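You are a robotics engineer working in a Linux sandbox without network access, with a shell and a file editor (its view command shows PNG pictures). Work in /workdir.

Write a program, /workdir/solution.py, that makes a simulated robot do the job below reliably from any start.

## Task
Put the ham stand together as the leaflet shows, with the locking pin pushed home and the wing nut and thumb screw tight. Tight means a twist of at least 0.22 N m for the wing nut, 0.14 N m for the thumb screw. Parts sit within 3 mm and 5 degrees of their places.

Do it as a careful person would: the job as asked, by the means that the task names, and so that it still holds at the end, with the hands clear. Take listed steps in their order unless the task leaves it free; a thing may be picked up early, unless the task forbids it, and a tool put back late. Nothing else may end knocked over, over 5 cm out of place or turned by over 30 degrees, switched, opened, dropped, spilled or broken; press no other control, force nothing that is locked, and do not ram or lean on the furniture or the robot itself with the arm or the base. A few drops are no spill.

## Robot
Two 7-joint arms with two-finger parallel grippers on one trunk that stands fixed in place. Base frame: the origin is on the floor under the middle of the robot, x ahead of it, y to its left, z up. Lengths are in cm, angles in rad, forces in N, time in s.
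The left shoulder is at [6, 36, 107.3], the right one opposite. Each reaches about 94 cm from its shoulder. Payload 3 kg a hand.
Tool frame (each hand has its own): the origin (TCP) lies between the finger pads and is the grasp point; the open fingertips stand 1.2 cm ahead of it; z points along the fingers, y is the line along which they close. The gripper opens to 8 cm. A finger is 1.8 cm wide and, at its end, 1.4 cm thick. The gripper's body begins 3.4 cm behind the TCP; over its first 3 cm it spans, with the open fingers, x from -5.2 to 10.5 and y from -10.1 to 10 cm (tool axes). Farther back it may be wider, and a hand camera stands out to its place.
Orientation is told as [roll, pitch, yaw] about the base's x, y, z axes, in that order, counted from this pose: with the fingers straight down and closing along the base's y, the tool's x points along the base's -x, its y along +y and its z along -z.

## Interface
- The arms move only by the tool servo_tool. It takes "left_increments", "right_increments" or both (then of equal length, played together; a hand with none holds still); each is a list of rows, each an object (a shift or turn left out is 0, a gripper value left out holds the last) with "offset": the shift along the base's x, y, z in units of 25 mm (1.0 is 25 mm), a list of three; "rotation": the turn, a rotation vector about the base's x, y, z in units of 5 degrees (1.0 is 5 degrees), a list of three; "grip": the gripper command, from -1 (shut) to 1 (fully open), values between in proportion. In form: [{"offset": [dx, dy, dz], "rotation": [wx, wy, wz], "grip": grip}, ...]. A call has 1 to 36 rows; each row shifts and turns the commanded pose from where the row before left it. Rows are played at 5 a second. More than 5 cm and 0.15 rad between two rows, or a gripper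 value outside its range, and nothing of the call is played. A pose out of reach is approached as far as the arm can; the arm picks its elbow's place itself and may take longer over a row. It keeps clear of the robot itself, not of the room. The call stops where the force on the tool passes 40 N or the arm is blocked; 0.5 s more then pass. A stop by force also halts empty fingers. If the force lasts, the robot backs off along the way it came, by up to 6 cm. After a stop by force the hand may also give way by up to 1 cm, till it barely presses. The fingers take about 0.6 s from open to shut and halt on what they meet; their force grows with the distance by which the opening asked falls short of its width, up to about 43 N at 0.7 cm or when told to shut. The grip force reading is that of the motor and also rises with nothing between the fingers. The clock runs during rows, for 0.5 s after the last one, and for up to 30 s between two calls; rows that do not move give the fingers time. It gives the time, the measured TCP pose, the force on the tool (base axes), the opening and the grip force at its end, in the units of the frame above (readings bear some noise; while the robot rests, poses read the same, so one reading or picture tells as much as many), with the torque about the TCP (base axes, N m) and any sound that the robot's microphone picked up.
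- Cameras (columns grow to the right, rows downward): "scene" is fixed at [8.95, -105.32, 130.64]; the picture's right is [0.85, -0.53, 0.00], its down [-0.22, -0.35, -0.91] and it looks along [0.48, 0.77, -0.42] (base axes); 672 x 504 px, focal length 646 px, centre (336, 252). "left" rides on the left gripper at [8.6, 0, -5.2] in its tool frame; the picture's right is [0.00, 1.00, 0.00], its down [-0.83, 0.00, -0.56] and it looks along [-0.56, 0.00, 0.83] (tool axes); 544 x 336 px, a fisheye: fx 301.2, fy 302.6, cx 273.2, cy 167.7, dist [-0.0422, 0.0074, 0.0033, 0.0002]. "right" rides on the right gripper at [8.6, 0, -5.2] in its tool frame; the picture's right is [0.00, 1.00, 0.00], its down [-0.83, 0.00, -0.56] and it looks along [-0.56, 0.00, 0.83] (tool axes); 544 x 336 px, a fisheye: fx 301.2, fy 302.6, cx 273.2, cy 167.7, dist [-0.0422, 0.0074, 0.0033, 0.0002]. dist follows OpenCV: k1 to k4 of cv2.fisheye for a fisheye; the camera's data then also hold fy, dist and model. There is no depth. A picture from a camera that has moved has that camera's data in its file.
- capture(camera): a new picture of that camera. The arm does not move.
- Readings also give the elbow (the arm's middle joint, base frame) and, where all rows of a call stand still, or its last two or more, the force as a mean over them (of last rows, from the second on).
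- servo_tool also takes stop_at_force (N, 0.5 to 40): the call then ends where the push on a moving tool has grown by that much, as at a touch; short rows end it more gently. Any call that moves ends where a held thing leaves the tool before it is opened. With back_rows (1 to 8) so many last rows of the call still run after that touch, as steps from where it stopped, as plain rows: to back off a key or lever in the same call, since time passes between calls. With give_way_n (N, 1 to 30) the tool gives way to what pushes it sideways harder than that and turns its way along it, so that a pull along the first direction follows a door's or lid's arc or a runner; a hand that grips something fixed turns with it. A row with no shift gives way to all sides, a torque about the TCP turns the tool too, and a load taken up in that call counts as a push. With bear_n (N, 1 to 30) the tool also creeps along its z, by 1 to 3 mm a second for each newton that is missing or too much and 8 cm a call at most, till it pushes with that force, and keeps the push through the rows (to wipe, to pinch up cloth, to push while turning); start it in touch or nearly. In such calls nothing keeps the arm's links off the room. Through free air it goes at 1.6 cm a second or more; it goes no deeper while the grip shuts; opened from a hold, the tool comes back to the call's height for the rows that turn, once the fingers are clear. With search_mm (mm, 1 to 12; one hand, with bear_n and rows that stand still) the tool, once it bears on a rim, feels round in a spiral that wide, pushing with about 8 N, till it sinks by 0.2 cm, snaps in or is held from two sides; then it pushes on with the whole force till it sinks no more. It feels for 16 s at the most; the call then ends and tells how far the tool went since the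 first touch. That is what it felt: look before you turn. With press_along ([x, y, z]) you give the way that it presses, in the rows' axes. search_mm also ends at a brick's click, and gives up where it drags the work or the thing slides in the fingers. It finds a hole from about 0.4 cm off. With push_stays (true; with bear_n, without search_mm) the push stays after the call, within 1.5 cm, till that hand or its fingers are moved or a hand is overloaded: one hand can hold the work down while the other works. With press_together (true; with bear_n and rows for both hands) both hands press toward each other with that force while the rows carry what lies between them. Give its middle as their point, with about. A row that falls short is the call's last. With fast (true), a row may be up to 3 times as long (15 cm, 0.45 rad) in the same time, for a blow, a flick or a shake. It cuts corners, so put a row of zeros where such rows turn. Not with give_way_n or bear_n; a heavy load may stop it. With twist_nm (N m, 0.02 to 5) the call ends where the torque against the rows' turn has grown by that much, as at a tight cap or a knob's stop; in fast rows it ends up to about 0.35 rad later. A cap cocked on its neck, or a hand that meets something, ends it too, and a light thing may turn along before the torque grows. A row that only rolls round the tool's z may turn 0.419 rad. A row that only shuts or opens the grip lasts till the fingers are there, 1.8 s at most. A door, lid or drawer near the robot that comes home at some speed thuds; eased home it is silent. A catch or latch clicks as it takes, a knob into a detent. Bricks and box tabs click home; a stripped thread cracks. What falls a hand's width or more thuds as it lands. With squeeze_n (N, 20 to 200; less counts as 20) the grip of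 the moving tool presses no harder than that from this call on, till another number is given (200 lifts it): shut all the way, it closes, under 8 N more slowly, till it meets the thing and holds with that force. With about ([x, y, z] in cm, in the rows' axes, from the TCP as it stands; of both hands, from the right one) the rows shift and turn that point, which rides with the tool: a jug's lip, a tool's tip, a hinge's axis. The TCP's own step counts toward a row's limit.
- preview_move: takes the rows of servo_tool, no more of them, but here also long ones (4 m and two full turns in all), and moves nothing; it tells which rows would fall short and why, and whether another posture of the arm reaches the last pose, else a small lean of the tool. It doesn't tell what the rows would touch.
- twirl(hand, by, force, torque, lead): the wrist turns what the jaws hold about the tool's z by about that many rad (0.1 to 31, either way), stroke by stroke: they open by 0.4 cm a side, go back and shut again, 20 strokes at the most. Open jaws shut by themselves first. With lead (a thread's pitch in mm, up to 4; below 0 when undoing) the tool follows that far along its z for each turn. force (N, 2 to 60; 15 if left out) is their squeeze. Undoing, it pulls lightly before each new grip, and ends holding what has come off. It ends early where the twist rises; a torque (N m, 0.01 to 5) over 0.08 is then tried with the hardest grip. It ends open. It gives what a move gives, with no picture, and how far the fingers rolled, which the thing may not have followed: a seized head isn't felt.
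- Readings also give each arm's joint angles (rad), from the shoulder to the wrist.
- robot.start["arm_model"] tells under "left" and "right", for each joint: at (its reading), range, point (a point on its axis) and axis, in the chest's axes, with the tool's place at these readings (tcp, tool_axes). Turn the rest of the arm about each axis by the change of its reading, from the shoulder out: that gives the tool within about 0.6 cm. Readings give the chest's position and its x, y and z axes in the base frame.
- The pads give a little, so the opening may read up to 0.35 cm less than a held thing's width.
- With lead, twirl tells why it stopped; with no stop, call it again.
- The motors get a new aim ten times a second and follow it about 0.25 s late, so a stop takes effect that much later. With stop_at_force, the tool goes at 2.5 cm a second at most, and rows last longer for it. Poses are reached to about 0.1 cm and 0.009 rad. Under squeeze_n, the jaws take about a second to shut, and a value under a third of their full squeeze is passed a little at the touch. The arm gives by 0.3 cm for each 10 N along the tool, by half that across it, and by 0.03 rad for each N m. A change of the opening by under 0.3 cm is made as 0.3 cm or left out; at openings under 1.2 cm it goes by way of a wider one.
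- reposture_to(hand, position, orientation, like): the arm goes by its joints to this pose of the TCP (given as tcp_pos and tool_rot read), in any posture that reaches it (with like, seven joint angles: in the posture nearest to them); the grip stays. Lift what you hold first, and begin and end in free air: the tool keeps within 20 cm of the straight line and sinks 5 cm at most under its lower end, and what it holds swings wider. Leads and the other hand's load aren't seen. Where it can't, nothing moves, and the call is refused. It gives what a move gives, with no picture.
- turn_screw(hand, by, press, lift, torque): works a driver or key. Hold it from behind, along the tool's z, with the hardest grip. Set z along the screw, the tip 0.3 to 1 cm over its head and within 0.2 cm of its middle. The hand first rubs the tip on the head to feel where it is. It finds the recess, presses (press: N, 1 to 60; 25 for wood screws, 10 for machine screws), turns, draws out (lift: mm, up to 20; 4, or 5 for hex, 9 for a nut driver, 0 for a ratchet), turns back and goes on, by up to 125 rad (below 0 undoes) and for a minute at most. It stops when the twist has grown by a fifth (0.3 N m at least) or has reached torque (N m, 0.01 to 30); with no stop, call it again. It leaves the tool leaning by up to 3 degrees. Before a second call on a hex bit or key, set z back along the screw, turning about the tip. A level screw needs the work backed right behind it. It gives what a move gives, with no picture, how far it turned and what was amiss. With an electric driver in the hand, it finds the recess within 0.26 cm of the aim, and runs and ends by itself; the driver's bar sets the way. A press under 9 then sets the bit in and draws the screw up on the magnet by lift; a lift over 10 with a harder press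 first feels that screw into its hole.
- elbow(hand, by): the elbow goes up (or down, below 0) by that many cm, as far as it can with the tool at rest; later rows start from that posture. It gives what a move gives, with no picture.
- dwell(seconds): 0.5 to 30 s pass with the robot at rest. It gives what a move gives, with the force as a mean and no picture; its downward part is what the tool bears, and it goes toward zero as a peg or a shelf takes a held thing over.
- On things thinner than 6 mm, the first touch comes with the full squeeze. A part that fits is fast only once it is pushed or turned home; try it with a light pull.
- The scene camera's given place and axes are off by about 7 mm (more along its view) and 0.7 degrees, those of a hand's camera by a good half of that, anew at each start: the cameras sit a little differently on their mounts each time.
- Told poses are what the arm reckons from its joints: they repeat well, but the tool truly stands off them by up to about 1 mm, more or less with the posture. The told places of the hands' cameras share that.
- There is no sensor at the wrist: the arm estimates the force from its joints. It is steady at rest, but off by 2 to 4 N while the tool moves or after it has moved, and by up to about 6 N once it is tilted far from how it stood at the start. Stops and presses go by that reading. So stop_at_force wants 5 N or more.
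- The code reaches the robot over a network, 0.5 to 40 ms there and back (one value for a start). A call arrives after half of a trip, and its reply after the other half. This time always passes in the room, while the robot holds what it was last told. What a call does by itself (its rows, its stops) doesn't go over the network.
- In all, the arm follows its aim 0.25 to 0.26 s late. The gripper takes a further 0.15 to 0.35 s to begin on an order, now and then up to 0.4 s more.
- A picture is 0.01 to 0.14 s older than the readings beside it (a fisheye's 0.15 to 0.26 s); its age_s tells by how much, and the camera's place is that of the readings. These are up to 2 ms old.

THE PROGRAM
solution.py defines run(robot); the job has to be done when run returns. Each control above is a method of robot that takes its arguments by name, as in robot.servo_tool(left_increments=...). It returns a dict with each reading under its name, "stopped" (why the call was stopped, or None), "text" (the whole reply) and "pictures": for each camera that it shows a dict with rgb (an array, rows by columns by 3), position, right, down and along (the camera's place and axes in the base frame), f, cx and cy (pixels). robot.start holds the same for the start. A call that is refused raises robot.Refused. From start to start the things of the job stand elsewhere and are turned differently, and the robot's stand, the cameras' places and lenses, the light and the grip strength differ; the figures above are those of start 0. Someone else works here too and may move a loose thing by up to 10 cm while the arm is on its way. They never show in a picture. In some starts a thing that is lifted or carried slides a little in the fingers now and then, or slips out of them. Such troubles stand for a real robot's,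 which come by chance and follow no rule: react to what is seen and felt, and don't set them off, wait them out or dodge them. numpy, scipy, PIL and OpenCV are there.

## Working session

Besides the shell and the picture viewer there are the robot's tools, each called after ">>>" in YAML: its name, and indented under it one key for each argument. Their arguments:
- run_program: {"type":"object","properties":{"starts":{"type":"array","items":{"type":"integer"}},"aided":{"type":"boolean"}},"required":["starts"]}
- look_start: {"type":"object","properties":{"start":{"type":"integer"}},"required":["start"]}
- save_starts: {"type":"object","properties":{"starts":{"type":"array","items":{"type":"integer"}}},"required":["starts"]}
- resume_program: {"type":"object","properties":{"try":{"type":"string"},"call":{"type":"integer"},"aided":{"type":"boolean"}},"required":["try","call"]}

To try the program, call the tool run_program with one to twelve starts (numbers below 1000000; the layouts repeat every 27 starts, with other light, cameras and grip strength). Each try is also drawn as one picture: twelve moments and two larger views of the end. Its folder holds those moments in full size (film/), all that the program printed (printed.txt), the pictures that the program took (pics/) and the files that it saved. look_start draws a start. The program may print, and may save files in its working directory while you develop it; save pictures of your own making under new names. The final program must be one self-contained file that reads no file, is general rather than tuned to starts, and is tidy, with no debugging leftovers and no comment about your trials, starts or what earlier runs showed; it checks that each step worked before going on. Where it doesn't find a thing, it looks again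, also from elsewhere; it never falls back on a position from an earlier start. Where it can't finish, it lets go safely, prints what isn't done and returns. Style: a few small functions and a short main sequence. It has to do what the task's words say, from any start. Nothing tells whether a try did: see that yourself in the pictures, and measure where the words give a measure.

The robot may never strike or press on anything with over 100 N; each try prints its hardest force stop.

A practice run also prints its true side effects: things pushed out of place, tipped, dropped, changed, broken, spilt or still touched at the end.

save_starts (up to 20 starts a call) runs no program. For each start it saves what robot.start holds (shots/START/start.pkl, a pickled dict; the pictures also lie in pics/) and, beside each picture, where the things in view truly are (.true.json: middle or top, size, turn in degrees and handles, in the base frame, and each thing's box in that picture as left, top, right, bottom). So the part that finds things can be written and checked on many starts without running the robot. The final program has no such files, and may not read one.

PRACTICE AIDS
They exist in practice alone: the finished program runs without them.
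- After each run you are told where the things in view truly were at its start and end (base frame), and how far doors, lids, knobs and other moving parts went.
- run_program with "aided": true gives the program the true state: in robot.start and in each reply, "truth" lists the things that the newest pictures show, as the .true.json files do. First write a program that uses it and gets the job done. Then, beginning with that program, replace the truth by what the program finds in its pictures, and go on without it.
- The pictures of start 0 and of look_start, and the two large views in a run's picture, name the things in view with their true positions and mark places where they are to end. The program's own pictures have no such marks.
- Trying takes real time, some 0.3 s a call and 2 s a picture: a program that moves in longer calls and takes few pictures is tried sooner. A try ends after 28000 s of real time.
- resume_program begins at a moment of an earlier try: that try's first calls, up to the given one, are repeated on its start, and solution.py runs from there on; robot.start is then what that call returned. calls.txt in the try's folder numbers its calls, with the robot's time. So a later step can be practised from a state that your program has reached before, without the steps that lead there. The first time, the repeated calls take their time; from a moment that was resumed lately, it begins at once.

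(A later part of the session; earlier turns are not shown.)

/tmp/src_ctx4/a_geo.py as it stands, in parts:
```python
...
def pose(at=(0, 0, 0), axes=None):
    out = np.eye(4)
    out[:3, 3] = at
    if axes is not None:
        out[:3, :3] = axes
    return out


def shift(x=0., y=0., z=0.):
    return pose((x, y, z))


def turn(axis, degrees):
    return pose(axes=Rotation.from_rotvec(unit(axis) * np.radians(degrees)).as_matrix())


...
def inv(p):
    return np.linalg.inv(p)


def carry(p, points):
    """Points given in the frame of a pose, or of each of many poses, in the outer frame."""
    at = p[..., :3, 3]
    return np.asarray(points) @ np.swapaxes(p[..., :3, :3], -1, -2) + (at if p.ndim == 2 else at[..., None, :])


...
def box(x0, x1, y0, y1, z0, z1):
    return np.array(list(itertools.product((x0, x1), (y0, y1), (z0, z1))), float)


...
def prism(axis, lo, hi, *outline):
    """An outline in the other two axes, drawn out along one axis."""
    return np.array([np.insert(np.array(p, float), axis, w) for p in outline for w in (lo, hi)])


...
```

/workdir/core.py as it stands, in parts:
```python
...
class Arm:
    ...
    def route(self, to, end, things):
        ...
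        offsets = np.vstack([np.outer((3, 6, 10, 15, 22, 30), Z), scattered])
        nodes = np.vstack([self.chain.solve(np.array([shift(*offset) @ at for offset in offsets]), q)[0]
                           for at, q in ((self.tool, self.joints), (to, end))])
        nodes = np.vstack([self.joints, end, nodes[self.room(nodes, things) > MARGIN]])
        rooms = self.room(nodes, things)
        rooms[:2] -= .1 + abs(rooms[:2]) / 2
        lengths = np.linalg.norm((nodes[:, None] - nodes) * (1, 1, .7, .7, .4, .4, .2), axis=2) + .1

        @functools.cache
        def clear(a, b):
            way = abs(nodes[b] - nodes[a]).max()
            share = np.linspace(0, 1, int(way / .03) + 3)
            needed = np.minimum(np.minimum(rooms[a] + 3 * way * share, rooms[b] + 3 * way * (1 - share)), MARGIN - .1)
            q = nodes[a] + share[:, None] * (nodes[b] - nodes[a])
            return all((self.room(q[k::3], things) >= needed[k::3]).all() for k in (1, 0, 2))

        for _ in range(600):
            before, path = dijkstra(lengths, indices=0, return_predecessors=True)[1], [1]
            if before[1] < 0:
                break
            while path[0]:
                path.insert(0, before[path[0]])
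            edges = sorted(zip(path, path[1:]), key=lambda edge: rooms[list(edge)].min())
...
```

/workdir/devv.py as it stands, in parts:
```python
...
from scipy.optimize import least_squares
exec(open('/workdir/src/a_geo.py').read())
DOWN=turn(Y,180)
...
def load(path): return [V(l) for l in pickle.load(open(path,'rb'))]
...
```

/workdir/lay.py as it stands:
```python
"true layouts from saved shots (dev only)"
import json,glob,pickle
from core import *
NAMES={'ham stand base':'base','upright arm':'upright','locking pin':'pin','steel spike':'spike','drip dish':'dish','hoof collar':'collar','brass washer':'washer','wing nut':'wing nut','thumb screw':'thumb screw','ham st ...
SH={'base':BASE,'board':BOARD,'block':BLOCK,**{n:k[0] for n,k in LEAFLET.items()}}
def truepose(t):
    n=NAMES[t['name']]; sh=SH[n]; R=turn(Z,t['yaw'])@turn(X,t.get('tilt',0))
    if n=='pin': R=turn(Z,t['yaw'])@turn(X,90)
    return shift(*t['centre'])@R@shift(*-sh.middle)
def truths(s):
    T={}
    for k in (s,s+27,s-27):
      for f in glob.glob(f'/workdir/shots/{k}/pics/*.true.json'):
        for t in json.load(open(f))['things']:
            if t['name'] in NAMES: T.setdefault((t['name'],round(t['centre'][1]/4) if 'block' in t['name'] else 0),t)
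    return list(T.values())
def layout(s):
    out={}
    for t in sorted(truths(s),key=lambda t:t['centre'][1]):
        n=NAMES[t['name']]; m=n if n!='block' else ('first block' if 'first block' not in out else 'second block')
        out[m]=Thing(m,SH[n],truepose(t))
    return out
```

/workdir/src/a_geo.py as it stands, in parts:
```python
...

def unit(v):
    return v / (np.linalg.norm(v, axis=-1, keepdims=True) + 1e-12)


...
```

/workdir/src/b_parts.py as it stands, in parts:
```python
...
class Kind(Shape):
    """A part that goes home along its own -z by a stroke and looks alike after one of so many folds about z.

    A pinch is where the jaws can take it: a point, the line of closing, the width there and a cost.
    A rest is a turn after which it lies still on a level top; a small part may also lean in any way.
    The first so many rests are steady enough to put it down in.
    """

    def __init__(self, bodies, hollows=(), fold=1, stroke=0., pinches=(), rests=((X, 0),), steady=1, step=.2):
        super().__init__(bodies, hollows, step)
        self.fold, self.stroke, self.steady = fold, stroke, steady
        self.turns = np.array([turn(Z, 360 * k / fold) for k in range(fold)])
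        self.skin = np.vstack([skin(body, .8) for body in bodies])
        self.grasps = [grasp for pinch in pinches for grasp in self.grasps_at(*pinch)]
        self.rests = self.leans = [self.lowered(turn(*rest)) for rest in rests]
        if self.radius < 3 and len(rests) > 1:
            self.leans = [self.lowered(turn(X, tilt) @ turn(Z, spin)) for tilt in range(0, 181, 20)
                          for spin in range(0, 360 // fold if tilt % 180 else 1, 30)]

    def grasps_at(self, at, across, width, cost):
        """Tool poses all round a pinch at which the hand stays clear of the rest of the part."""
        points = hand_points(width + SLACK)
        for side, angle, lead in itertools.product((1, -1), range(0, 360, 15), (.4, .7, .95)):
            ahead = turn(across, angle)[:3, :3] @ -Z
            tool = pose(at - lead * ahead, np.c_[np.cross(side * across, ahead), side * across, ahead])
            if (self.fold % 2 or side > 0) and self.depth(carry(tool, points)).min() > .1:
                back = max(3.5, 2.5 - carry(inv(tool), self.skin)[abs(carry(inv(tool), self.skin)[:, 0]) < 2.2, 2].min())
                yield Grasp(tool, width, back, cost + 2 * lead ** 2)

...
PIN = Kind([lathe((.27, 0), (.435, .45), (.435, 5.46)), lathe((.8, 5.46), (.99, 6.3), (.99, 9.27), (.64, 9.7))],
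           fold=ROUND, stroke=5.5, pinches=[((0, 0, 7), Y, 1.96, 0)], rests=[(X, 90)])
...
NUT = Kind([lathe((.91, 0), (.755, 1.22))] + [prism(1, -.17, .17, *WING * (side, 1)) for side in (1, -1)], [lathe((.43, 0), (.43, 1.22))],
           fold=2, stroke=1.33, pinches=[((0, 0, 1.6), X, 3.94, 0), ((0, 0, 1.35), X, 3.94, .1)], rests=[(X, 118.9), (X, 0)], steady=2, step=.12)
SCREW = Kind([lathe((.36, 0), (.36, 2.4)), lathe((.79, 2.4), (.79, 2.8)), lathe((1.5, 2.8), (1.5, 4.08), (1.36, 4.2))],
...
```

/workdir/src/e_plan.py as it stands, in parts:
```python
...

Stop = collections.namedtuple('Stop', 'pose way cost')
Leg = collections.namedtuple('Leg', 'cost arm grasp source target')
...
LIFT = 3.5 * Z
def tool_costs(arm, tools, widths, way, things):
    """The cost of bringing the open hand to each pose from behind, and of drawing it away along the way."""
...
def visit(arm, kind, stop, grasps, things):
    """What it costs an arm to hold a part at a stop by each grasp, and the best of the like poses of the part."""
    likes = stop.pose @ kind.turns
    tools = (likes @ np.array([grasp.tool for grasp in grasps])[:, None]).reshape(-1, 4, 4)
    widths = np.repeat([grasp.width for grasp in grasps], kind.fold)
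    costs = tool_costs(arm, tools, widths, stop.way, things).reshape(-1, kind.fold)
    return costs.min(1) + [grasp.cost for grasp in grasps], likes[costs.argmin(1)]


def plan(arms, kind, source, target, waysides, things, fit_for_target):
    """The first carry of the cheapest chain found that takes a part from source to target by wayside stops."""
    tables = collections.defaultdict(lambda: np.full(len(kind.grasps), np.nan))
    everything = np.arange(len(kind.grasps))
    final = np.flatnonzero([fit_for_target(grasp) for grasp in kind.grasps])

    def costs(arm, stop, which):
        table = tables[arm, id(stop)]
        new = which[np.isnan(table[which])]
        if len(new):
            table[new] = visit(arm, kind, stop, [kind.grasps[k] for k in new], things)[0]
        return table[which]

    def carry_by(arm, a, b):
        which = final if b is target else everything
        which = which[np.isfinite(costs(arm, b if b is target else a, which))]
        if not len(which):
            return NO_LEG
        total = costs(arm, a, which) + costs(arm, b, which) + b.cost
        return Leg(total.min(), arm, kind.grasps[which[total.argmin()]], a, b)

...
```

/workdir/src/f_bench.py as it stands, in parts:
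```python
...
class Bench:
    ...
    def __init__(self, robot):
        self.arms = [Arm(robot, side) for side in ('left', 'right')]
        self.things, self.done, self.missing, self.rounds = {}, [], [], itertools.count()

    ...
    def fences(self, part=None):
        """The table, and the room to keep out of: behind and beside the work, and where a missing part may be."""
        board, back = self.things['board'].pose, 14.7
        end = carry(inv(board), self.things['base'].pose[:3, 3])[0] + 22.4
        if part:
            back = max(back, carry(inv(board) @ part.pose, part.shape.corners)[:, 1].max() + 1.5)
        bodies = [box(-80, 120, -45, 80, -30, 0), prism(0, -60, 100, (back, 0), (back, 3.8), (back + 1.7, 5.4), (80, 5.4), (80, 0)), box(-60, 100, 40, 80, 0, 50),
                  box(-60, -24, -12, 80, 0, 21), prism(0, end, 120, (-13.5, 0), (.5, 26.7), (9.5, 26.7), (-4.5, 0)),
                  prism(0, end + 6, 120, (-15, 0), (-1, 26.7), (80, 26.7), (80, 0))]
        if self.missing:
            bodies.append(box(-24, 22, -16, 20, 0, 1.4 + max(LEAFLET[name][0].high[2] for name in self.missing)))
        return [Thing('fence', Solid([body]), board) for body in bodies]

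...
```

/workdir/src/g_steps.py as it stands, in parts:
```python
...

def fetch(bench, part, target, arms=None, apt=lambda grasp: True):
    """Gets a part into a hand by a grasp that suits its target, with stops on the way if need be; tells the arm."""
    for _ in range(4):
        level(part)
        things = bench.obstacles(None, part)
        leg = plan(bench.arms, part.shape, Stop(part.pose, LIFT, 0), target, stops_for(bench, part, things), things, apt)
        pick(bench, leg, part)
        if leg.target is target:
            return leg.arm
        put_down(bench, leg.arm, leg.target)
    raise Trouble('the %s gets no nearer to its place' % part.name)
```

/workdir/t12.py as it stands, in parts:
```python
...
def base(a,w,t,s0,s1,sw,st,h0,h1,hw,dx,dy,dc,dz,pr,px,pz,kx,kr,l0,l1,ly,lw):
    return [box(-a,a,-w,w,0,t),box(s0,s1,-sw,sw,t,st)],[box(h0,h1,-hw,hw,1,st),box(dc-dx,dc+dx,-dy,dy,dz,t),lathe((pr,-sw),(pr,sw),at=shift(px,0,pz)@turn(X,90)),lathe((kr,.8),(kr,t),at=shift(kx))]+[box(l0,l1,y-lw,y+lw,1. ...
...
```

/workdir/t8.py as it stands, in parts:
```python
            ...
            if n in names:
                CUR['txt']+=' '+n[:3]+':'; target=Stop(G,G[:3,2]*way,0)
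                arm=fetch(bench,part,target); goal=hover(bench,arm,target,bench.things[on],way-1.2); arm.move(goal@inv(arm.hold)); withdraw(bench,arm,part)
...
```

```bash
cd /workdir; cat runs/026*/solution.py; cat runs/026*/printed.txt | head -60; cat why.py why2.py v1.py
```

```text
import sys; sys.path.insert(0,'/workdir')
from exp import *
@main
def run(robot):
    bench=unsnap(robot,'023',271); CUR['bench']=bench; T=bench.things
    arm=bench.arms[1]; part=T['wing nut']; arm.note(robot.dwell(seconds=.5))
    tz=lambda:robot.last[arm.side+'_wrist_torque'][2]
    def tzm(n=3): return round(np.mean([tz()]+[arm.note(robot.dwell(seconds=.5)) and tz() for _ in range(n)]),2)
    spin=lambda deg,n:[dict(rotation=list(arm.tool[:3,2]*deg/n/5))]*n
    part.pose=T['upright'].pose@LEAFLET['wing nut'][2]; arm.grip(5.4); arm.move(shift(z=3)@arm.tool)
    part=T['thumb screw']; vs=[]; bench.park(arm); arm=bench.arms[0]
    for _ in range(2): vs.append(bench.look(arm,part.middle,18,vs))
    b=part.pose,T['board'].pose; print(bench.measure({part:spread((.3,.3,.1),4),T['board']:on_top(part)},vs,reaches=(8,5,3,2,1.5)),gap(b[0],part.pose),gap(b[1],T['board'].pose))
    arm,goal=bring(bench,'thumb screw'); at=lambda z:goal@shift(z=z)@inv(arm.hold); print('tilt',arm.tool[2,2])
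    settle(arm,at(2.6)); arm.play([{}]*8,bear_n=5,press_along=[0,0,-1]); print('bear',rel(goal,part),arm.force); View(arm); print(truth(robot,'thumb screw'))
    release(bench,arm); View(arm); print(truth(robot,'thumb screw')); snap(robot,bench,'screw set')
    seatp=T['collar'].pose@LEAFLET['thumb screw'][2]; h=rel(goal,part)[2]
    best=[]
    for a in bench.arms:
        for yaw in range(0,360,30):
            tools=np.array([seatp@shift(z=3.9+h)@turn(Z,yaw+x)@DOWN for x in (100,0,-100)]); q,c=a.chain.solve(tools); best.append((c.max()+10*(abs(np.diff(q[:,6])).max()>2.5),a.side,yaw,a))
    _,_,yaw,arm=min(best,key=lambda b:b[:3]); print(_,yaw,arm.side); bench.park(bench.other(arm)); arm.grip(4.4)
    tool=lambda h,a:seatp@shift(z=3.9+h)@turn(Z,yaw+a)@DOWN
    bench.travel(arm,tool(h+2.5,100)); print(bench.measure({T['collar']:spread((.2,.2,.1),.7),part:spread(.2,3)},[View(arm)]),rel(seatp,part)); seatp=T['collar'].pose@LEAFLET['thumb screw'][2]; print(rel(seatp,part))
    arm.move(tool(h,100),step=1)
    for k in range(36):
        a=arm.tool; c=robot.last.get('clock',0)
        st=arm.play([dict(grip=-1)]+spin(200,12),squeeze_n=20,twist_nm=.4)['stopped']; an=(heading(inv(a)@arm.tool)+30)%360-30; print(k,c,arm.width,round(an),arm.force,tz())
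        if st and 'torque' in st:
            t=tzm(); print('mean',t)
            if t>.1: break
        h=max(0,h-.125*an/360)
        g=gap(arm.tool@turn(Z,-an),tool(h,100)); arm.play([dict(grip=.1)]+spin(-an,9)+[dict(offset=list(g[:3]/2.5),rotation=list(np.degrees(g[3:])/5))])
        if k%3==2:
            part.pose=seatp@shift(z=h); sc=bench.measure({part:spread((.05,.05,.3),1)},[View(arm)],reaches=(8,5,3,2)); print('h',h,sc,rel(seatp,part),truth(robot,'thumb screw')); h=rel(seatp,part)[2]
    View(arm); print(truth(robot,'thumb screw')); snap(robot,bench,'tight')
    for sq,lim in ((20,.5),(40,1.)):
        arm.grip(4.4); arm.move(tool(h,0)); t0=tzm(); arm.grip(0,squeeze_n=sq); print('w',sq,arm.width,t0,tzm()); a=arm.tool
        for k in range(13):
            arm.play(spin(6,1)); an=apart(a,arm.tool)[1]; t=tzm(1); print(round(an),round(t-t0,2),arm.width,end=' | ')
            if t-t0>lim: break
        View(arm); print(truth(robot,'thumb screw'),truth(robot,'hoof collar'))
    arm.grip(4.4); arm.move(shift(z=2.5)@arm.tool); View(arm)
[0.443 0.495] [ 0.241  0.198  0.065 -0.019 -0.007  0.124] [ 0.042  0.02   0.008 -0.002  0.004 -0.   ]
 pick thumb screw right [0.29] [-0.11 -0.09  0.01  0.    0.   -0.  ]
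 held None 0.6 [0.26] [-0.024  0.015 -0.037  0.     0.007  0.004]
 down [0.2] [ 0.006  0.011  0.009 -0.    -0.004  0.003]
 stood None [-0.01  0.01 -0.11  0.   -0.    0.  ] [1.7 1.2 3.1]
 pick thumb screw left [0.25] [-0.09  0.07  0.   -0.    0.    0.  ]
 held None 2.85 [0.22] [ 0.06  -0.015  0.098  0.001 -0.035 -0.003]
 hover [0.2  0.64] [-0.013 -0.005  0.005 -0.    -0.004  0.   ] [-0.043 -0.011 -0.045  0.001  0.004  0.012]
 hover [0.22 0.64] [-0.037 -0.    -0.004  0.    -0.007 -0.001] [-0.046  0.003  0.012 -0.001  0.002  0.002]
tilt -0.7404821724251724
bear [ 0.01  0.03  2.01  0.16 -0.24  0.08] [-2.1  0.1  4.3]
[([73.3, -6.9, 111.0], 62.0, 6)]
   [328 servo_tool] heard: thud
[([73.3, -36.5, 82.3], -49.0, 170)]
== snap 331 screw set
right 150 right
[0.541 0.182] [ 0.04 -0.07  2.03 -1.52 -1.07  0.05]
[-0.07 -0.09  2.02 -1.47 -0.78 -0.18]
0 581.8 0.04 200 [ 1.8  1.3 -0.6] -0.1
1 589.6 0.0 201 [-0.5  1.2  1. ] -0.23
2 597.5 0.0 200 [1.2 0.7 2. ] -0.09
h 1.8012880493066823 [0.082] [-0.04  0.01  1.88 -0.04  0.12  0.04] [([73.3, -36.5, 82.3], -49.0, 170)]
3 606.1 0.0 201 [-0.1  2.1  1.7] -0.2
4 614.0 0.0 200 [ 0.3 -0.4 -0.9] -0.27
5 622.0 0.0 200 [ 0.5  1.  -0.7] -0.06
h 1.671149287431909 [0.11] [ 0.02 -0.01  1.6  -0.37 -0.05 -0.  ] [([73.3, -36.5, 82.3], -49.0, 170)]
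6 631.2 0.0 200 [1.7 1.1 0.8] -0.19
7 639.3 0.0 201 [ 0.1 -0.3  0.6] -0.17
8 647.4 0.0 200 [-0.1  2.6  0.5] -0.1
h 1.3912882299101317 [0.105] [ 0.01 -0.01  1.35 -0.06  0.09 -0.  ] [([73.3, -36.5, 82.3], -49.0, 170)]
9 656.2 0.02 200 [ 1.3  0.9 -0.1] -0.26
10 664.3 0.06 201 [0.4 0.  0.8] -0.15
11 672.2 0.0 201 [0.4 1.1 1.4] -0.42
h 1.1410694288825276 [0.111] [-0.    0.    1.06 -0.06  0.35 -0.01] [([73.3, -36.5, 82.3], -49.0, 170)]
12 681.2 0.0 201 [0.9 1.7 0.7] -0.16
13 689.1 0.0 201 [1.3 3.  0. ] -0.26
14 697.0 0.0 200 [-1.3  2.3  0.1] -0.2
h 0.8511088299026591 [0.092] [ 0.   -0.    0.81 -0.03  0.18 -0.01] [([73.3, -36.5, 82.3], -49.0, 170)]
15 705.9 0.0 200 [ 1.8  1.2 -0.1] -0.14
16 714.2 0.0 201 [0.7 1.1 0. ] -0.21
17 723.5 0.0 201 [1.5 0.  2.1] -0.18
h 0.601209523024965 [0.118] [ 0.   -0.01  0.54 -0.18 -0.16  0.02] [([73.3, -36.5, 82.3], -49.0, 170)]
18 732.4 0.0 200 [1.  1.2 0.9] -0.1
19 740.2 0.08 200 [1.  1.  1.1] -0.08
20 748.0 0.0 200 [-0.9  1.8  2.6] -0.05
h 0.33138840250565516 [0.137] [-0.01  0.01  0.24  0.01 -0.12 -0.01] [([73.3, -36.5, 82.3], -49.0, 170)]
21 756.9 0.02 200 [0.6 2.  1.1] -0.22
22 764.6 0.0 200 [1.6 2.4 2. ] -0.12
23 772.2 0.04 201 [1.5 0.1 1. ] -0.3
h 0.031248218662503616 [0.117] [-0.01 -0.    0.04 -0.28 -0.37 -0.  ] [([73.3, -36.5, 82.3], -49.0, 170)]
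24 781.1 0.0 200 [ 0.1 -0.3  1.3] -0.21
25 788.8 0.03 200 [-1.   2.1  0.6] -0.17
26 796.8 0.04 201 [0.  0.3 2.1] -0.06
h 0 [0.125] [ 0.    0.01  0.07  0.28  0.02 -0.  ] [([73.3, -36.5, 82.3], -49.0, 170)]
27 806.1 0.0 200 [-1.4  1.   0.4] -0.22
28 814.2 0.0 201 [1.6 0.4 0.7] -0.16
29 822.0 0.06 200 [-0.1  1.2  2.9] -0.08
h 0 [0.123] [ 0.01 -0.    0.03 -0.2  -0.12  0.03] [([73.3, -36.5, 82.3], -49.0, 170)]
30 830.8 0.0 200 [2.6 1.1 0.9] -0.32
31 840.1 0.08 200 [2.7 0.1 1.3] -0.11
"offline: why grasps fail.  why.py LAYOUT PART [src|tgt]"
from fake import *
import warnings; warnings.simplefilter('ignore')
def setup(s,name):
    bench=Bench(Fake(s)); seed(bench,s)
    for n,(kind,on,place) in LEAFLET.items():
        if n[:3]==name[:3]: break
        bench.things[n].pose=bench.things[on].pose@place
    G=bench.things[on].pose@place; way=kind.stroke+1.2
    if kind is NUT: G=G@turn(Z,90)
    if kind is PIN: G=G@shift(z=3.3); way-=3.3
    part=bench.things[n]; level(part); return bench,part,Stop(part.pose,LIFT,0),Stop(G,G[:3,2]*way,0)
def table(bench,part,stop,label,show=8):
    things=bench.obstacles(None,part); k=part.shape; out={}
    for arm in bench.arms:
        c,likes=visit(arm,k,stop,k.grasps,things); out[arm.side]=c; groups={}
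        for g,x in zip(k.grasps,c):
            if np.isfinite(x):
                key=(tuple((g.tool[:3,1]).round().astype(int).tolist()),int(round(np.degrees(np.arctan2(g.tool[:3,2]@np.cross(abs(g.tool[:3,1]),-Z),-g.tool[2,2]))))); groups[key]=min(groups.get(key,99),x)
        print(' ',label,arm.side,' '.join('%s%s%d:%.0f'%('-+'[sum(a)>0],'xyz'[np.argmax(np.abs(a))],b,x) for (a,b),x in sorted(groups.items())))
    return out
if __name__=='__main__':
  for s in map(int,sys.argv[2:]):
    bench,part,a,b=setup(s,sys.argv[1]); print(s,part.name,a.pose[:3,3].round(),b.pose[:3,3].round()); table(bench,part,a,'src'); table(bench,part,b,'tgt')
from why import *
def reasons(bench,part,stop,arm,sel=lambda g:True,turns=None):
    things=bench.obstacles(None,part); k=part.shape; rows={}
    for i,t in enumerate(things):
        if t.name=='fence': t.name='f%d'%(i-len(things)+6)
    for g in filter(sel,k.grasps):
      for j,like in enumerate(stop.pose@(k.turns if turns is None else turns)):
        tool=like@g.tool
        if tool[2,2]>.6: continue
        why=[]; (q,),(c,)=arm.chain.solve(tool[None])
        for lab,m in (('',tool),('b',tool@shift(z=-BACK)),('w',shift(*stop.way)@tool)):
            (q2,),(c2,)=arm.chain.solve(m[None],q,pull=0,rounds=4)
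            if np.isinf(c2): why.append('IK'+lab)
            for t in things:
                r=clearance(carry(m[None],hand_points(g.width+SLACK)),[t])[0]; r2=clearance(arm.chain.balls(q2[None]),[t],arm.chain.RADII)[0] if np.isfinite(c2) else 1
                if min(r,r2)<.08: why.append('%s%s%s%.1f'%(t.name[:3],'*'*int(r2<r),lab,min(r,r2)))
            if why: break
        key=('xyz'[np.argmax(abs(g.tool[:3,1]))],*np.round(tool[:3,2],1).tolist())
        sc=sum(1 if 'IK' in w else .1-float(w[w.rindex('-'):]) if '-' in w else .1 for w in why)
        if key not in rows or sc<rows[key][0]: rows[key]=(sc,why,(g.tool[:3,3]).round(1))
    for key,(sc,why,at) in sorted(rows.items(),key=lambda r:r[1][0])[:10]: print('   ',key,at,why)
if __name__=='__main__':
  for s in map(int,sys.argv[4:]):
    bench,part,a,b=setup(s,sys.argv[1]); print(s,part.name); reasons(bench,part,a if sys.argv[2]=='src' else b,bench.arms[sys.argv[3]=='r'])
from harness import *
L=getlog(sys.argv[1]); ims=[]; size=int(sys.argv[3]) if len(sys.argv)>3 else 530
for i in eval(sys.argv[2]):
    l=L[i]; v=Offline(l); T=things_of(l); f=[T[k] for k in l.get('fits',{}) if k in T]
    crop=[t for t in f if t.name not in('base','board','upright')] if len(sys.argv)>4 else None
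    ims.append(picture(v,f,T.values(),size,crop or None,pad=int(sys.argv[4]) if len(sys.argv)>4 else 0,label='%d n%d %s %s'%(i%len(L),l['n'],l['side'],l['tag'])))
tile(ims); print(len(L))
```

```bash
cd /workdir; cat runs/017*/printed.txt | tail -30; echo; tail -22 runs/023*/printed.txt | cut -c1-330; echo; cat runs/024*/printed.txt | cut -c1-400; python -c "
import pickle,numpy as np
s=pickle.load(open('shots/0/start.pkl','rb')); print(np.array(s['arm_model']['left']['range']).T, np.array(s['arm_model']['right']['range']).T); print(s['arm_model']['right'])"
```

```text
(np.float64(0.02449489742783588), np.float64(0.0))
 pick pin right [0.39] [-0.22  0.    0.02 -0.   -0.   -0.  ]
 held None 1.89 [0.31] [ 0.062 -0.044 -0.008  0.002  0.003  0.012]
 hover [0.29 0.44] [ 0.025 -0.002 -0.     0.     0.002  0.   ] [ 0.213 -0.042  0.009 -0.002 -0.001 -0.015]
 hover [0.31 0.46] [ 0.015  0.001 -0.    -0.     0.001 -0.   ] [ 0.116  0.074 -0.001 -0.    -0.     0.005]
 hold 0.3522876350515227 [ 0.  0. -1.]
[0.432] [-0.085 -0.026 -0.     0.     0.006  0.001]
 pressed 3.0 [-1.1  0.6 -0.5] [-5.7  3.3 24.7] [ 0.01   0.    -0.01  -0.003 -0.005 -0.002]
 over [-0.06 -0.01  5.7  -0.11  0.2   0.19] [-7.  -4.   2.3]
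5.25 [-0.06 -0.01  5.33  0.    0.32  0.19] [-10.5  -5.4   2.9] [-4.8  3.3 24.4] [ 72.96  -0.44 100.17]
4.80 [-0.09  0.02  4.93  0.    0.32  0.19] [-13.5  -5.4   1.3] [-4.5  3.3 24. ] [ 72.96  -0.44 100.17]
4.35 [-0.09  0.03  4.54  0.    0.32  0.19] [-14.3  -5.3   2.2] [-4.3  3.  24.3] [ 72.97  -0.44 100.17]
3.90 [-0.11  0.01  4.09 -0.05  0.32  0.29] [-11.9  -7.5   2.5] [-4.3  3.2 24. ] [ 72.97  -0.44 100.16]
3.45 [-0.1  -0.01  3.65 -0.17  0.32  0.29] [-11.4  -6.5   1.8] [-4.1  3.2 23.7] [ 72.97  -0.44 100.16]
3.00 [-0.08  0.    3.14  0.06  0.31  0.29] [-12.   -6.7   1. ] [-4.3  3.3 24.4] [ 72.98  -0.44 100.16]
2.55 [-0.09 -0.05  2.65 -0.05  0.32  0.29] [-11.9  -6.2   2.6] [-3.7  3.3 23. ] [ 72.98  -0.44 100.16]
2.10 [-0.11 -0.06  2.22 -0.11  0.31  0.39] [-12.3  -7.2   2. ] [-3.6  3.3 23.6] [ 72.99  -0.44 100.16]
1.65 [-0.12 -0.04  1.8  -0.05  0.32  0.29] [-15.4  -8.4   1.6] [-3.5  3.1 24.3] [ 72.99  -0.44 100.15]
1.20 [-0.13 -0.05  1.4   0.    0.43  0.39] [-12.7  -9.1   3.2] [-2.6  3.1 22.7] [ 73.    -0.45 100.16]
0.75 [-0.09 -0.03  1.17  0.06  0.2   0.29] [-12.9  -8.3   1.7] [-3.1  3.  24.3] [ 73.    -0.45 100.16]
0.30 [-0.09 -0.03  1.15  0.06  0.2   0.29] [-12.3  -8.3   1.8] [-3.7  4.5 24.6] [ 73.01  -0.45 100.15]
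-0.15 [-0.09 -0.03  1.13  0.06  0.2   0.29] [-11.6  -8.    1.4] [-3.2  4.5 24.2] [ 73.01  -0.45 100.15]
-0.60 [-0.1  -0.02  1.11  0.06  0.2   0.29] [-11.2  -7.9   1.5] [-3.1  4.5 23.3] [ 73.01  -0.45 100.15]
1.9
 after pin [0.169] [-0.03 -0.09  0.03 -0.21  0.    0.01]
== snap 117 pin
[0.234 0.392] [-0.01  0.   -0.26 -0.19 -0.45 90.22]
real 182s

   [266 servo_tool] stopped in row 2 (right hand): the torque grew by the amount asked; the commanded pose is now the measured one
30 0 1.56 3 [1.3 2.  1.7] -0.18
mean -0.2
[([73.4, -0.9, 103.0], 157.0, 0)]
== snap 271 tight
[([73.4, -0.9, 103.0], 157.0, 0)]
Traceback (most recent call last):
  File "/workdir/harness.py", line 49, in run
    try: go(Robot(robot))
         ~~^^^^^^^^^^^^^^
  File "solution.py", line 29, in run
    back(an,0); View(arm); print(truth(robot,'wing nut')); t0=tzm(); arm.grip(0,squeeze_n=sq); print('w',arm.width,t0,tzm()); a=arm.tool
                                                              ~~~^^
  File "solution.py", line 11, in tzm
    def tzm(n=3): return round(np.mean([tz()]+[arm.note(robot.dwell(seconds=.5)) and tz() for _ in range(n)]),2)
                                        ~~^^
  File "solution.py", line 10, in <lambda>
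    tz=lambda:robot.last[arm.side+'_wrist_torque'][2]
              ~~~~~~~~~~^^^^^^^^^^^^^^^^^^^^^^^^^^
KeyError: 'right_wrist_torque'

real 342s

[([73.4, -0.9, 103.0], 157.0, 0)]
w 30 1.53 -0.32 -0.26
5 0.39 1.56 | 11 0.42 1.57 | 17 0.58 1.58 | [([73.4, -0.9, 103.0], 145.0, 0)] [([73.0, -15.0, 83.5], -91.0, 0)] [([73.3, -3.8, 92.0], -92.0, 0)]
[([73.4, -0.9, 103.0], 145.0, 0)]
w 30 1.52 -0.08 -0.14
6 -0.28 1.48 | 12 0.13 1.51 | 17 0.42 1.57 | 23 0.64 1.59 | [([73.4, -0.9, 103.0], 139.0, 0)] [([73.0, -15.0, 83.5], -91.0, 0)] [([73.3, -3.8, 92.0], -92.0, 0)]
[([73.4, -0.9, 103.0], 139.0, 0)]
w 30 1.57 -0.21 -0.23
6 -0.03 1.51 | 12 0.21 1.48 | 17 0.06 1.5 | 23 0.49 1.58 | 29 0.87 1.61 | [([73.4, -0.9, 103.0], 134.0, 0)] [([73.0, -15.0, 83.5], -91.0, 0)] [([73.3, -3.8, 92.0], -92.0, 0)]
[([73.4, -0.9, 103.0], 134.0, 0)]
w 60 1.61 -0.03 -0.08
6 -0.12 1.56 | 12 -0.03 1.51 | 18 0.14 1.51 | 23 0.23 1.56 | 29 0.41 1.66 | 34 0.61 1.69 | 40 0.89 1.71 | 46 0.97 1.77 | 52 1.13 1.85 | [([73.4, -0.9, 103.0], 115.0, 0)] [([73.0, -15.0, 83.5], -91.0, 0)] [([73.3, -3.9, 92.0], -92.0, 0)]
   [367 servo_tool] right hand out of reach, approached as far as the arm can: row 1 (row 1: the arm is stretched; short by 0.0 cm and 0.052 rad)
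[([73.4, -0.9, 103.0], 114.0, 0)]
w 100 1.57 -0.24 -0.22
6 0.15 1.59 | 12 0.2 1.59 | 18 -0.02 1.59 | 24 0.08 1.56 | 30 -0.02 1.51 | 36 -0.04 1.48 | 42 0.36 1.5 | 47 0.51 1.56 | 52 1.1 1.72 | 57 1.18 1.93 | 63 1.54 2.01 | 69 1.62 2.09 | 75 1.66 2.17 | [([73.3, -1.0, 103.0], 98.0, 0)] [([72.7, -15.1, 83.5], -93.0, 0)] [([73.2, -4.0, 92.0], -94.0, 0)]
   [406 servo_tool] right hand out of reach, approached as far as the arm can: row 1 (row 1: the arm is stretched; short by 0.0 cm and 0.07 rad)
== snap 407 nut done
real 252s
[[-2.86234 -1.72788 -2.86234  0.10472 -2.86234 -0.57596 -3.64774]
 [ 2.86234  1.72788  2.86234  3.03687  2.86234  3.12414  2.07694]] [[-2.86234 -1.72788 -2.86234  0.10472 -2.86234 -0.57596 -3.64774]
 [ 2.86234  1.72788  2.86234  3.03687  2.86234  3.12414  2.07694]]
{'at': [0.56479, -0.28309, 0.14626, 2.29633, 0.04503, 1.12591, 0.68522], 'range': [[-2.86234, 2.86234], [-1.72788, 1.72788], [-2.86234, 2.86234], [0.10472, 3.03687], [-2.86234, 2.86234], [-0.57596, 3.12414], [-3.64774, 2.07694]], 'point': [[6.0, -36.0, 0.0], [6.0, -36.0, 0.0], [-1.45, -40.72, 30.34], [4.52, -35.51, 32.62], [33.86, -11.03, 23.53], [33.86, -11.03, 23.53], [40.67, -5.46, 12.83]], 'axis': [[0.0, 0.0, 1.0], [-0.5352, 0.8447, 0.0], [-0.2359, -0.1495, 0.9602], [-0.6477, 0.7608, -0.0407], [0.6985, 0.5716, -0.4305], [-0.6333, 0.7739, -0.0001], [0.0, -0.0001, -1.0]], 'slides': [False, False, False, False, False, False, False], 'tcp': [40.67, -5.46, 2.83], 'tool_axes': [[-1.0, -0.0005, 0.0], [-0.0005, 1.0, -0.0001], [0.0, -0.0001, -1.0]]}
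```

```bash
cd /workdir; cp -r src /tmp/src_ctx5; python - <<'E'
import re
def sub(f,a,b,c=1):
    s=open(f).read(); assert a in s,(f,a); open(f,'w').write(s.replace(a,b,c))
f='src/b_parts.py'
sub(f,"""    A pinch is where the jaws can take it: a point, the line of closing, the width there and a cost.
""","""    A pinch is where the jaws can take it: a point, the line of closing, the width there and a cost;
    a low one may also be taken so far aside, with the pads' corners.
""")
sub(f,"self.turns = np.array([turn(Z, 360 * k / fold) for k in range(fold)])\n        ","")
sub(f,'''    def grasps_at(self, at, across, width, cost):''','''    def grasps_at(self, at, across, width, cost, aside=0.):''')
sub(f,'''        for side, angle, lead in itertools.product((1, -1), range(0, 360, 15), (.4, .7, .95)):
            ahead = turn(across, angle)[:3, :3] @ -Z
            tool = pose(at - lead * ahead, np.c_[np.cross(side * across, ahead), side * across, ahead])
''','''        places = [(aside, .95), (-aside, .95)] if aside else [(0, .4), (0, .7), (0, .95)]
        for side, angle, (x, lead) in itertools.product((1, -1), range(0, 360, 15), places):
            ahead = turn(across, angle)[:3, :3] @ -Z
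            tool = pose(at, np.c_[np.cross(side * across, ahead), side * across, ahead]) @ shift(x, 0, -lead)
''')
sub(f,"pinches=[((0, 0, 1.6), X, 3.94, 0), ((0, 0, 1.35), X, 3.94, .1)], rests","pinches=[((0, 0, 1.6), X, 3.94, 0), ((0, 0, 1.35), X, 3.94, .1), ((0, 0, 1.38), X, 3.94, .5, .5)],\n           rests")
f='src/a_geo.py'
sub(f,'''def unit(v):''','''@functools.cache
def turns(fold):
    """The turns about z after which a thing of so many folds looks alike."""
    return np.array([turn(Z, 360 * k / fold) for k in range(fold)])


def unit(v):''')
f='src/e_plan.py'
sub(f,"Stop = collections.namedtuple('Stop', 'pose way cost')","Stop = collections.namedtuple('Stop', 'pose way cost fold', defaults=(0, None))")
sub(f,'''    likes = stop.pose @ kind.turns
''','''    likes = stop.pose @ turns(stop.fold or kind.fold)
''')
sub(f,"kind.fold)\n    costs = tool_costs(arm, tools, widths, stop.way, things).reshape(-1, kind.fold)","len(likes))\n    costs = tool_costs(arm, tools, widths, stop.way, things).reshape(-1, len(likes))")
sub(f,"def plan(arms, kind, source, target, waysides, things, fit_for_target):","def plan(arms, kind, source, target, waysides, things, apt):")
sub(f,"""    everything = np.arange(len(kind.grasps))
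    final = np.flatnonzero([fit_for_target(grasp) for grasp in kind.grasps])
""","")
sub(f,"which = final if b is target else everything","which = np.flatnonzero([b is not target or apt(arm, grasp) for grasp in kind.grasps])")
f='src/f_bench.py'
sub(f,"self.things, self.done, self.missing, self.rounds = {}, [], [], itertools.count()","self.things, self.done, self.missing, self.rounds, self.first = {}, [], [], itertools.count(), None")
sub(f,'''        board, back = self.things['board'].pose, 14.7
        end = carry(inv(board), self.things['base'].pose[:3, 3])[0] + 22.4
''','''        board, base = self.first = self.first or (self.things['board'].pose, self.things['base'].pose)
        back, end = 14.7, carry(inv(board), base[:3, 3])[0] + 23.4 + 8 * abs(board[:3, 1] @ base[:3, 0])
''')
sub(f,'''        bodies = [box(-80, 120, -45, 80, -30, 0), prism(0, -60, 100, (back, 0), (back, 3.8), (back + 1.7, 5.4), (80, 5.4), (80, 0)), box(-60, 100, 40, 80, 0, 50),
                  box(-60, -24, -12, 80, 0, 21), prism(0, end, 120, (-13.5, 0), (.5, 26.7), (9.5, 26.7), (-4.5, 0)),
                  prism(0, end + 6, 120, (-15, 0), (-1, 26.7), (80, 26.7), (80, 0))]
''','''        bodies = [box(-80, 120, -45, 80, -30, 0), box(-60, 100, 40, 80, 0, 50), box(-60, -25, -12, 80, 0, 21),
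                  prism(0, -60, 100, (back, 0), (back, 3.8), (back + 1.7, 5.4), (80, 5.4), (80, 0)),
                  prism(0, end, 120, (-14, 0), (0, 26.7), (80, 26.7), (80, 0))]
''')
f='src/g_steps.py'
sub(f,"def fetch(bench, part, target, arms=None, apt=lambda grasp: True):","def fetch(bench, part, target, apt=lambda arm, grasp: True):")
sub(f,"Stop(part.pose, LIFT, 0), target","Stop(part.pose, LIFT), target")
# dev
sub('lay.py',"    return out\n","    for (k,n),p in pickle.load(open('/workdir/leaning.pkl','rb')).items():\n        if k==s: out[n].pose=p\n    return out\n")
sub('why.py',"Stop(part.pose,LIFT,0),Stop(G,G[:3,2]*way,0)","Stop(part.pose,LIFT),Stop(G,G[:3,2]*way,0,24 if kind is NUT else None)")
sub('why.py',"    if kind is PIN: G=G@shift(z=3.3); way-=3.3\n","")
sub('why2.py',"stop.pose@(k.turns if turns is None else turns)","stop.pose@core.turns(stop.fold or k.fold)")
sub('why2.py',"i-len(things)+6","i-len(things)+5")
sub('t8.py',"        if kind is PIN: G=G@shift(z=3.3); way-=3.3\n","")
sub('t8.py',"target=Stop(G,G[:3,2]*way,0)","target=Stop(G,G[:3,2]*way,0,24 if kind is NUT else None)")
E
python build.py; export OMP_NUM_THREADS=1; python -c "
import pickle; print(list(pickle.load(open('leaning.pkl','rb'))))"; (python why.py wing 0 1 12 > /tmp/o1 &  python why.py wing 2 3 14 18 21 >/tmp/o2; wait); cat /tmp/o1 /tmp/o2
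```

```text
[(2, 'wing nut'), (3, 'wing nut'), (14, 'wing nut'), (18, 'wing nut'), (21, 'wing nut'), (14, 'thumb screw'), (26, 'thumb screw'), (8, 'thumb screw'), (6, 'upright')]
0 wing nut [71. 20. 83.] [ 63.   0. 102.]
  src left +x-120:2 +x-105:2 +x-90:3 +x120:2 +x150:5
  src right +x150:3
  tgt left +x-90:2 +x-75:2 +x-60:1 +x-45:1 +x-30:1 +x-15:0 +x0:0 +x15:0 +x30:1 +x45:1 +x60:1 +x75:2 +x90:2
  tgt right +x-90:3 +x-75:3 +x-60:2 +x-45:1 +x-30:1 +x-15:0 +x0:0 +x15:0 +x30:1 +x45:1 +x60:1 +x75:2 +x90:2
1 wing nut [70. 21. 83.] [ 70. -20. 102.]
  src left 
  src right 
  tgt left +x-90:3 +x-75:2 +x-60:1 +x-45:1 +x-30:1 +x30:1 +x45:1 +x60:1 +x75:2 +x90:3
  tgt right +x-90:3 +x-75:3 +x-60:2 +x-45:1 +x-30:1 +x-15:0 +x0:0 +x15:0 +x30:1 +x45:1 +x60:1 +x75:2 +x90:2
12 wing nut [79. 13. 83.] [ 74.  -6. 102.]
  src left +x-135:5 +x-120:2 +x120:2 +x135:5
  src right 
  tgt left +x-90:2 +x-75:2 +x-60:1 +x-45:1 +x-30:1 +x-15:0 +x15:1 +x30:1 +x45:1 +x60:1 +x75:2 +x90:2
  tgt right +x-90:3 +x-75:3 +x-60:2 +x-45:1 +x-30:1 +x-15:0 +x0:0 +x15:0 +x30:1 +x45:1 +x60:1 +x75:2 +x90:2
2 wing nut [53. 10. 81.] [ 68. -32. 102.]
  src left 
  src right 
  tgt left 
  tgt right +x-30:1 +x-15:0 +x0:0 +x15:0 +x30:1
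3 wing nut [58.  1. 81.] [ 73. -13. 102.]
  src left 
  src right 
  tgt left +x-90:2 +x-75:2 +x-60:1 +x-45:1 +x-30:1 +x-15:1 +x15:1 +x30:1 +x45:1 +x60:1 +x75:2 +x90:2
  tgt right +x-90:3 +x-75:3 +x-60:2 +x-45:1 +x-30:1 +x-15:0 +x0:0 +x15:0 +x30:1 +x45:1 +x60:1 +x75:2 +x90:2
14 wing nut [58.  4. 82.] [ 63. -16. 102.]
  src left +x-165:5 +x-150:4 +x-135:6 +x135:6 +x150:4 +x165:5
  src right +x-165:5 +x-150:4 +x-135:5 +x135:5 +x150:4 +x165:5
  tgt left +x-90:2 +x-75:2 +x-60:1 +x-45:1 +x-30:1 +x-15:0 +x0:1 +x15:0 +x30:1 +x45:1 +x60:1 +x75:2 +x90:2
  tgt right +x-90:4 +x-75:3 +x-60:2 +x-45:2 +x-30:1 +x-15:0 +x0:0 +x15:0 +x30:1 +x45:1 +x60:1 +x75:2 +x90:2
18 wing nut [53. 11. 81.] [ 65. -15. 102.]
  src left 
  src right 
  tgt left +x-90:2 +x-75:2 +x-60:1 +x-45:1 +x-30:1 +x-15:0 +x0:3 +x15:1 +x30:1 +x45:1 +x60:1 +x75:2 +x90:2
  tgt right +x-90:4 +x-75:3 +x-60:2 +x-45:2 +x-30:1 +x-15:0 +x0:0 +x15:0 +x30:1 +x45:1 +x60:1 +x75:2 +x90:2
21 wing nut [88. 33. 81.] [ 71.   1. 102.]
  src left 
  src right 
  tgt left +x-90:2 +x-75:2 +x-60:1 +x-45:1 +x-30:1 +x-15:0 +x0:0 +x15:0 +x30:1 +x45:1 +x60:1 +x75:2 +x90:2
  tgt right +x-90:3 +x-75:3 +x-60:2 +x-45:1 +x-30:1 +x-15:0 +x0:0 +x15:0 +x30:1 +x45:1 +x60:1 +x75:2 +x90:2
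```

```bash
cd /workdir; export OMP_NUM_THREADS=1; python why2.py wing src l 1 12 2 18 21; python - <<'E'
from harness import *
for s in range(27):
    T=layout(s); n=inv(T['board'].pose)@T['wing nut'].pose; print(s,n[:3,3].round(2),n[:3,2].round(2),n[:3,0].round(2), 'low',carry(n,NUT.corners)[:,2].min().round(2))
E
```

```text
1 wing nut
    ('x', -0.0, 0.2, -1.0) [ 0.  -0.9  1.4] ['boa-0.4']
    ('x', 0.0, -0.0, -1.0) [ 0.  -0.3  1.4] ['boa-0.4']
    ('x', 0.0, -0.3, -1.0) [ 0.  -1.   1.1] ['boa-0.4']
    ('x', -0.1, 0.8, -0.5) [0.  0.8 2.1] ['boa-0.5']
    ('x', -0.1, 0.7, -0.7) [0.  0.7 1.8] ['boa-0.5']
    ('x', -0.0, 0.5, -0.9) [ 0.  -0.7  1.6] ['boa-0.5']
    ('x', -0.1, 1.0, -0.3) [0.  1.  1.7] ['thu*-0.3', 'boa*-1.1', 'f0-1.0']
    ('x', 0.0, -0.5, -0.8) [ 0.  -0.9  0.8] ['boa-0.4', 'f2*-3.3']
    ('x', -0.1, 1.0, -0.0) [0.  0.9 2. ] ['IK', 'boa-0.7', 'f0-2.7']
    ('x', -0.1, 1.0, 0.2) [0.  0.7 2.2] ['IK', 'boa-0.7', 'f0-4.9']
12 wing nut
    ('x', 0.0, -0.0, -1.0) [ 0.  -0.8  1.1] []
    ('x', 0.3, -0.1, -1.0) [ 0.  -1.   1.1] []
    ('x', 0.5, -0.2, -0.8) [0.  0.9 0.8] ['boa-0.2']
    ('x', -0.6, 0.2, -0.7) [0.  1.  1.1] ['IK']
    ('x', -0.4, 0.2, -0.9) [0.  0.9 0.9] ['IK']
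    ('x', -0.2, 0.1, -1.0) [ 0.  -0.9  1.1] ['IK']
    ('x', -0.8, 0.3, -0.5) [0.  1.1 1.4] ['IK', 'boa-0.5', 'f3-0.0']
    ('x', 0.8, -0.3, -0.5) [ 0.  -0.5  0.4] ['IK', 'thu-0.2', 'boa-0.5']
    ('x', 0.7, -0.3, -0.7) [ 0.  -0.2  0.4] ['IK', 'thu-0.4', 'boa-0.4']
    ('x', 0.9, -0.3, -0.2) [ 0.  -0.2  0.3] ['IK', 'thu-0.2', 'boa-0.6', 'f0-1.5']
2 wing nut
    ('x', 0.4, -0.0, -0.9) [ 0.  -1.   1.6] ['f0-0.9']
    ('x', 0.4, 0.2, -0.9) [ 0.  -1.   1.6] ['f0-0.9']
    ('x', 0.4, 0.5, -0.8) [ 0.  -1.1  1.3] ['f0-1.0']
    ('x', 0.3, 0.7, -0.7) [ 0.  -1.   1.1] ['f0-1.4']
    ('x', 0.4, -0.5, -0.8) [0.  1.1 1.4] ['IK', 'f0-1.0']
    ('x', 0.4, -0.3, -0.9) [ 0.  -1.   1.1] ['IK', 'f0-1.0']
    ('x', 0.2, 0.9, -0.5) [ 0.  -0.9  0.8] ['f0-2.4']
    ('x', 0.3, -0.7, -0.6) [0.  1.  1.7] ['IK', 'f0-1.5']
    ('x', 0.2, -0.9, -0.4) [0.  0.9 2. ] ['boa-0.5', 'f0-2.6']
    ('x', 0.1, 1.0, -0.3) [ 0.  -0.7  0.6] ['boa-0.5', 'f0-3.5']
18 wing nut
    ('x', 0.4, -0.0, -0.9) [ 0.  -1.   1.6] ['f0-0.8']
    ('x', 0.4, -0.3, -0.9) [ 0.  -1.   1.1] ['f0-0.9']
    ('x', 0.4, 0.3, -0.9) [ 0.  -1.   1.6] ['f0-0.9']
    ('x', 0.4, 0.5, -0.8) [ 0.  -1.1  1.3] ['f0-1.0']
    ('x', 0.3, -0.7, -0.7) [0.  1.  1.7] ['f0-1.3']
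    ('x', 0.3, 0.7, -0.6) [ 0.  -1.   1.1] ['f0-1.5']
    ('x', 0.3, -0.5, -0.8) [ 0.  -1.1  1.4] ['IK', 'f0-1.0']
    ('x', 0.3, 0.9, -0.4) [ 0.  -0.9  0.8] ['boa-0.3', 'f0-2.5']
    ('x', 0.2, -0.9, -0.5) [0.  0.9 2. ] ['boa-0.7', 'f0-2.3']
    ('x', 0.2, 1.0, -0.2) [ 0.  -0.7  0.6] ['boa*-2.6', 'f0-3.8']
21 wing nut
    ('x', 0.4, 0.2, -0.9) [ 0.  -1.   1.1] ['f0-0.4']
    ('x', 0.1, 0.2, -1.0) [ 0.  -1.   1.6] ['f0-0.4']
    ('x', 0.6, 0.1, -0.8) [0.  1.1 1.4] ['boa0.0', 'f0-0.5']
    ('x', -0.1, 0.2, -1.0) [ 0.  -1.   1.6] ['IK', 'f0-0.4', 'f3-0.2']
    ('x', 0.8, 0.1, -0.6) [0.  1.  1.7] ['IK', 'boa-0.7', 'f0-0.5']
    ('x', 0.9, -0.0, -0.4) [0.  0.9 2. ] ['IK', 'boa-0.7', 'f0-1.6']
    ('x', -0.4, 0.2, -0.9) [ 0.  -1.1  1.3] ['IK', 'f0-0.5', 'f3-1.8']
    ('x', -0.6, 0.2, -0.8) [ 0.  -1.   1.1] ['IK', 'f0-0.5', 'f3-2.7']
    ('x', -0.8, 0.2, -0.6) [ 0.  -0.9  0.8] ['IK', 'f0-0.5', 'f3-2.7']
    ('x', 1.0, -0.1, -0.2) [0.  0.7 2.2] ['IK', 'boa-0.7', 'f0-3.4']
0 [6.76 4.19 2.64] [ 0.03  0.88 -0.47] [-1.    0.03  0.  ] low 1.4
1 [-13.9    3.11   2.64] [ 0.88  0.08 -0.47] [-0.09  1.    0.  ] low 1.4
2 [ 12.05 -13.65   1.04] [-1.   -0.01 -0.02] [-0.02  0.9   0.43] low 0.02
3 [ 11.32 -13.7    0.97] [0.97 0.23 0.12] [-0.26  0.84  0.47] low 0.07
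4 [ 10.27 -12.5    2.64] [-0.06  0.88 -0.47] [-1.   -0.07  0.  ] low 1.4
5 [6.46 4.59 2.64] [ 0.65 -0.6  -0.47] [0.68 0.73 0.  ] low 1.4
6 [6.09 0.7  2.64] [-0.08  0.88 -0.47] [-1.   -0.09  0.  ] low 1.4
7 [-2.1   9.16  2.64] [-0.87  0.12 -0.47] [-0.14 -0.99  0.  ] low 1.4
8 [3.5  4.53 2.64] [-0.88  0.06 -0.47] [-0.07 -1.    0.  ] low 1.4
9 [-0.5  -8.5   1.36] [0. 0. 1.] [0. 1. 0.] low 1.36
10 [-0.5  -8.5   1.36] [0. 0. 1.] [0. 1. 0.] low 1.36
11 [10.07  5.65  2.64] [-0.68 -0.57 -0.47] [ 0.64 -0.77  0.  ] low 1.4
12 [8.66 2.55 2.64] [ 0.3   0.83 -0.47] [-0.94  0.34  0.  ] low 1.4
13 [10.8  -1.61  2.64] [-0.88 -0.08 -0.47] [ 0.09 -1.    0.  ] low 1.4
14 [  7.72 -13.18   2.04] [-0.11 -0.54 -0.84] [-0.98  0.19  0.  ] low 0.03
15 [ 0.56 -5.5   2.64] [-0.4  -0.79 -0.47] [ 0.89 -0.45  0.  ] low 1.4
16 [-1.11 -5.17  2.64] [-0.34 -0.81 -0.47] [ 0.92 -0.39  0.  ] low 1.4
17 [12.6   3.96  2.64] [-0.87  0.12 -0.47] [-0.14 -0.99  0.  ] low 1.4
18 [  1.08 -13.74   1.02] [-1.    0.06  0.03] [-0.07 -0.9  -0.42] low 0.07
19 [8.22 3.64 2.64] [ 0.86 -0.21 -0.47] [0.24 0.97 0.  ] low 1.4
20 [5.53 4.12 2.64] [-0.82  0.33 -0.47] [-0.37 -0.93  0.  ] low 1.4
21 [-5.63 16.12  0.91] [-0.12 -0.99 -0.1 ] [ 0.97 -0.09 -0.21] low 0.0
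22 [-1.01  9.44  2.64] [-0.87  0.14 -0.47] [-0.16 -0.99  0.  ] low 1.4
23 [-0.5  -8.5   1.36] [0. 0. 1.] [0. 1. 0.] low 1.36
24 [-0.5  -8.5   1.36] [0. 0. 1.] [0. 1. 0.] low 1.36
25 [  0.99 -10.82   2.64] [ 0.88  0.02 -0.47] [-0.02  1.    0.  ] low 1.4
26 [ 0.86 -8.84  2.64] [-0.58 -0.67 -0.47] [ 0.75 -0.66  0.  ] low 1.4
```

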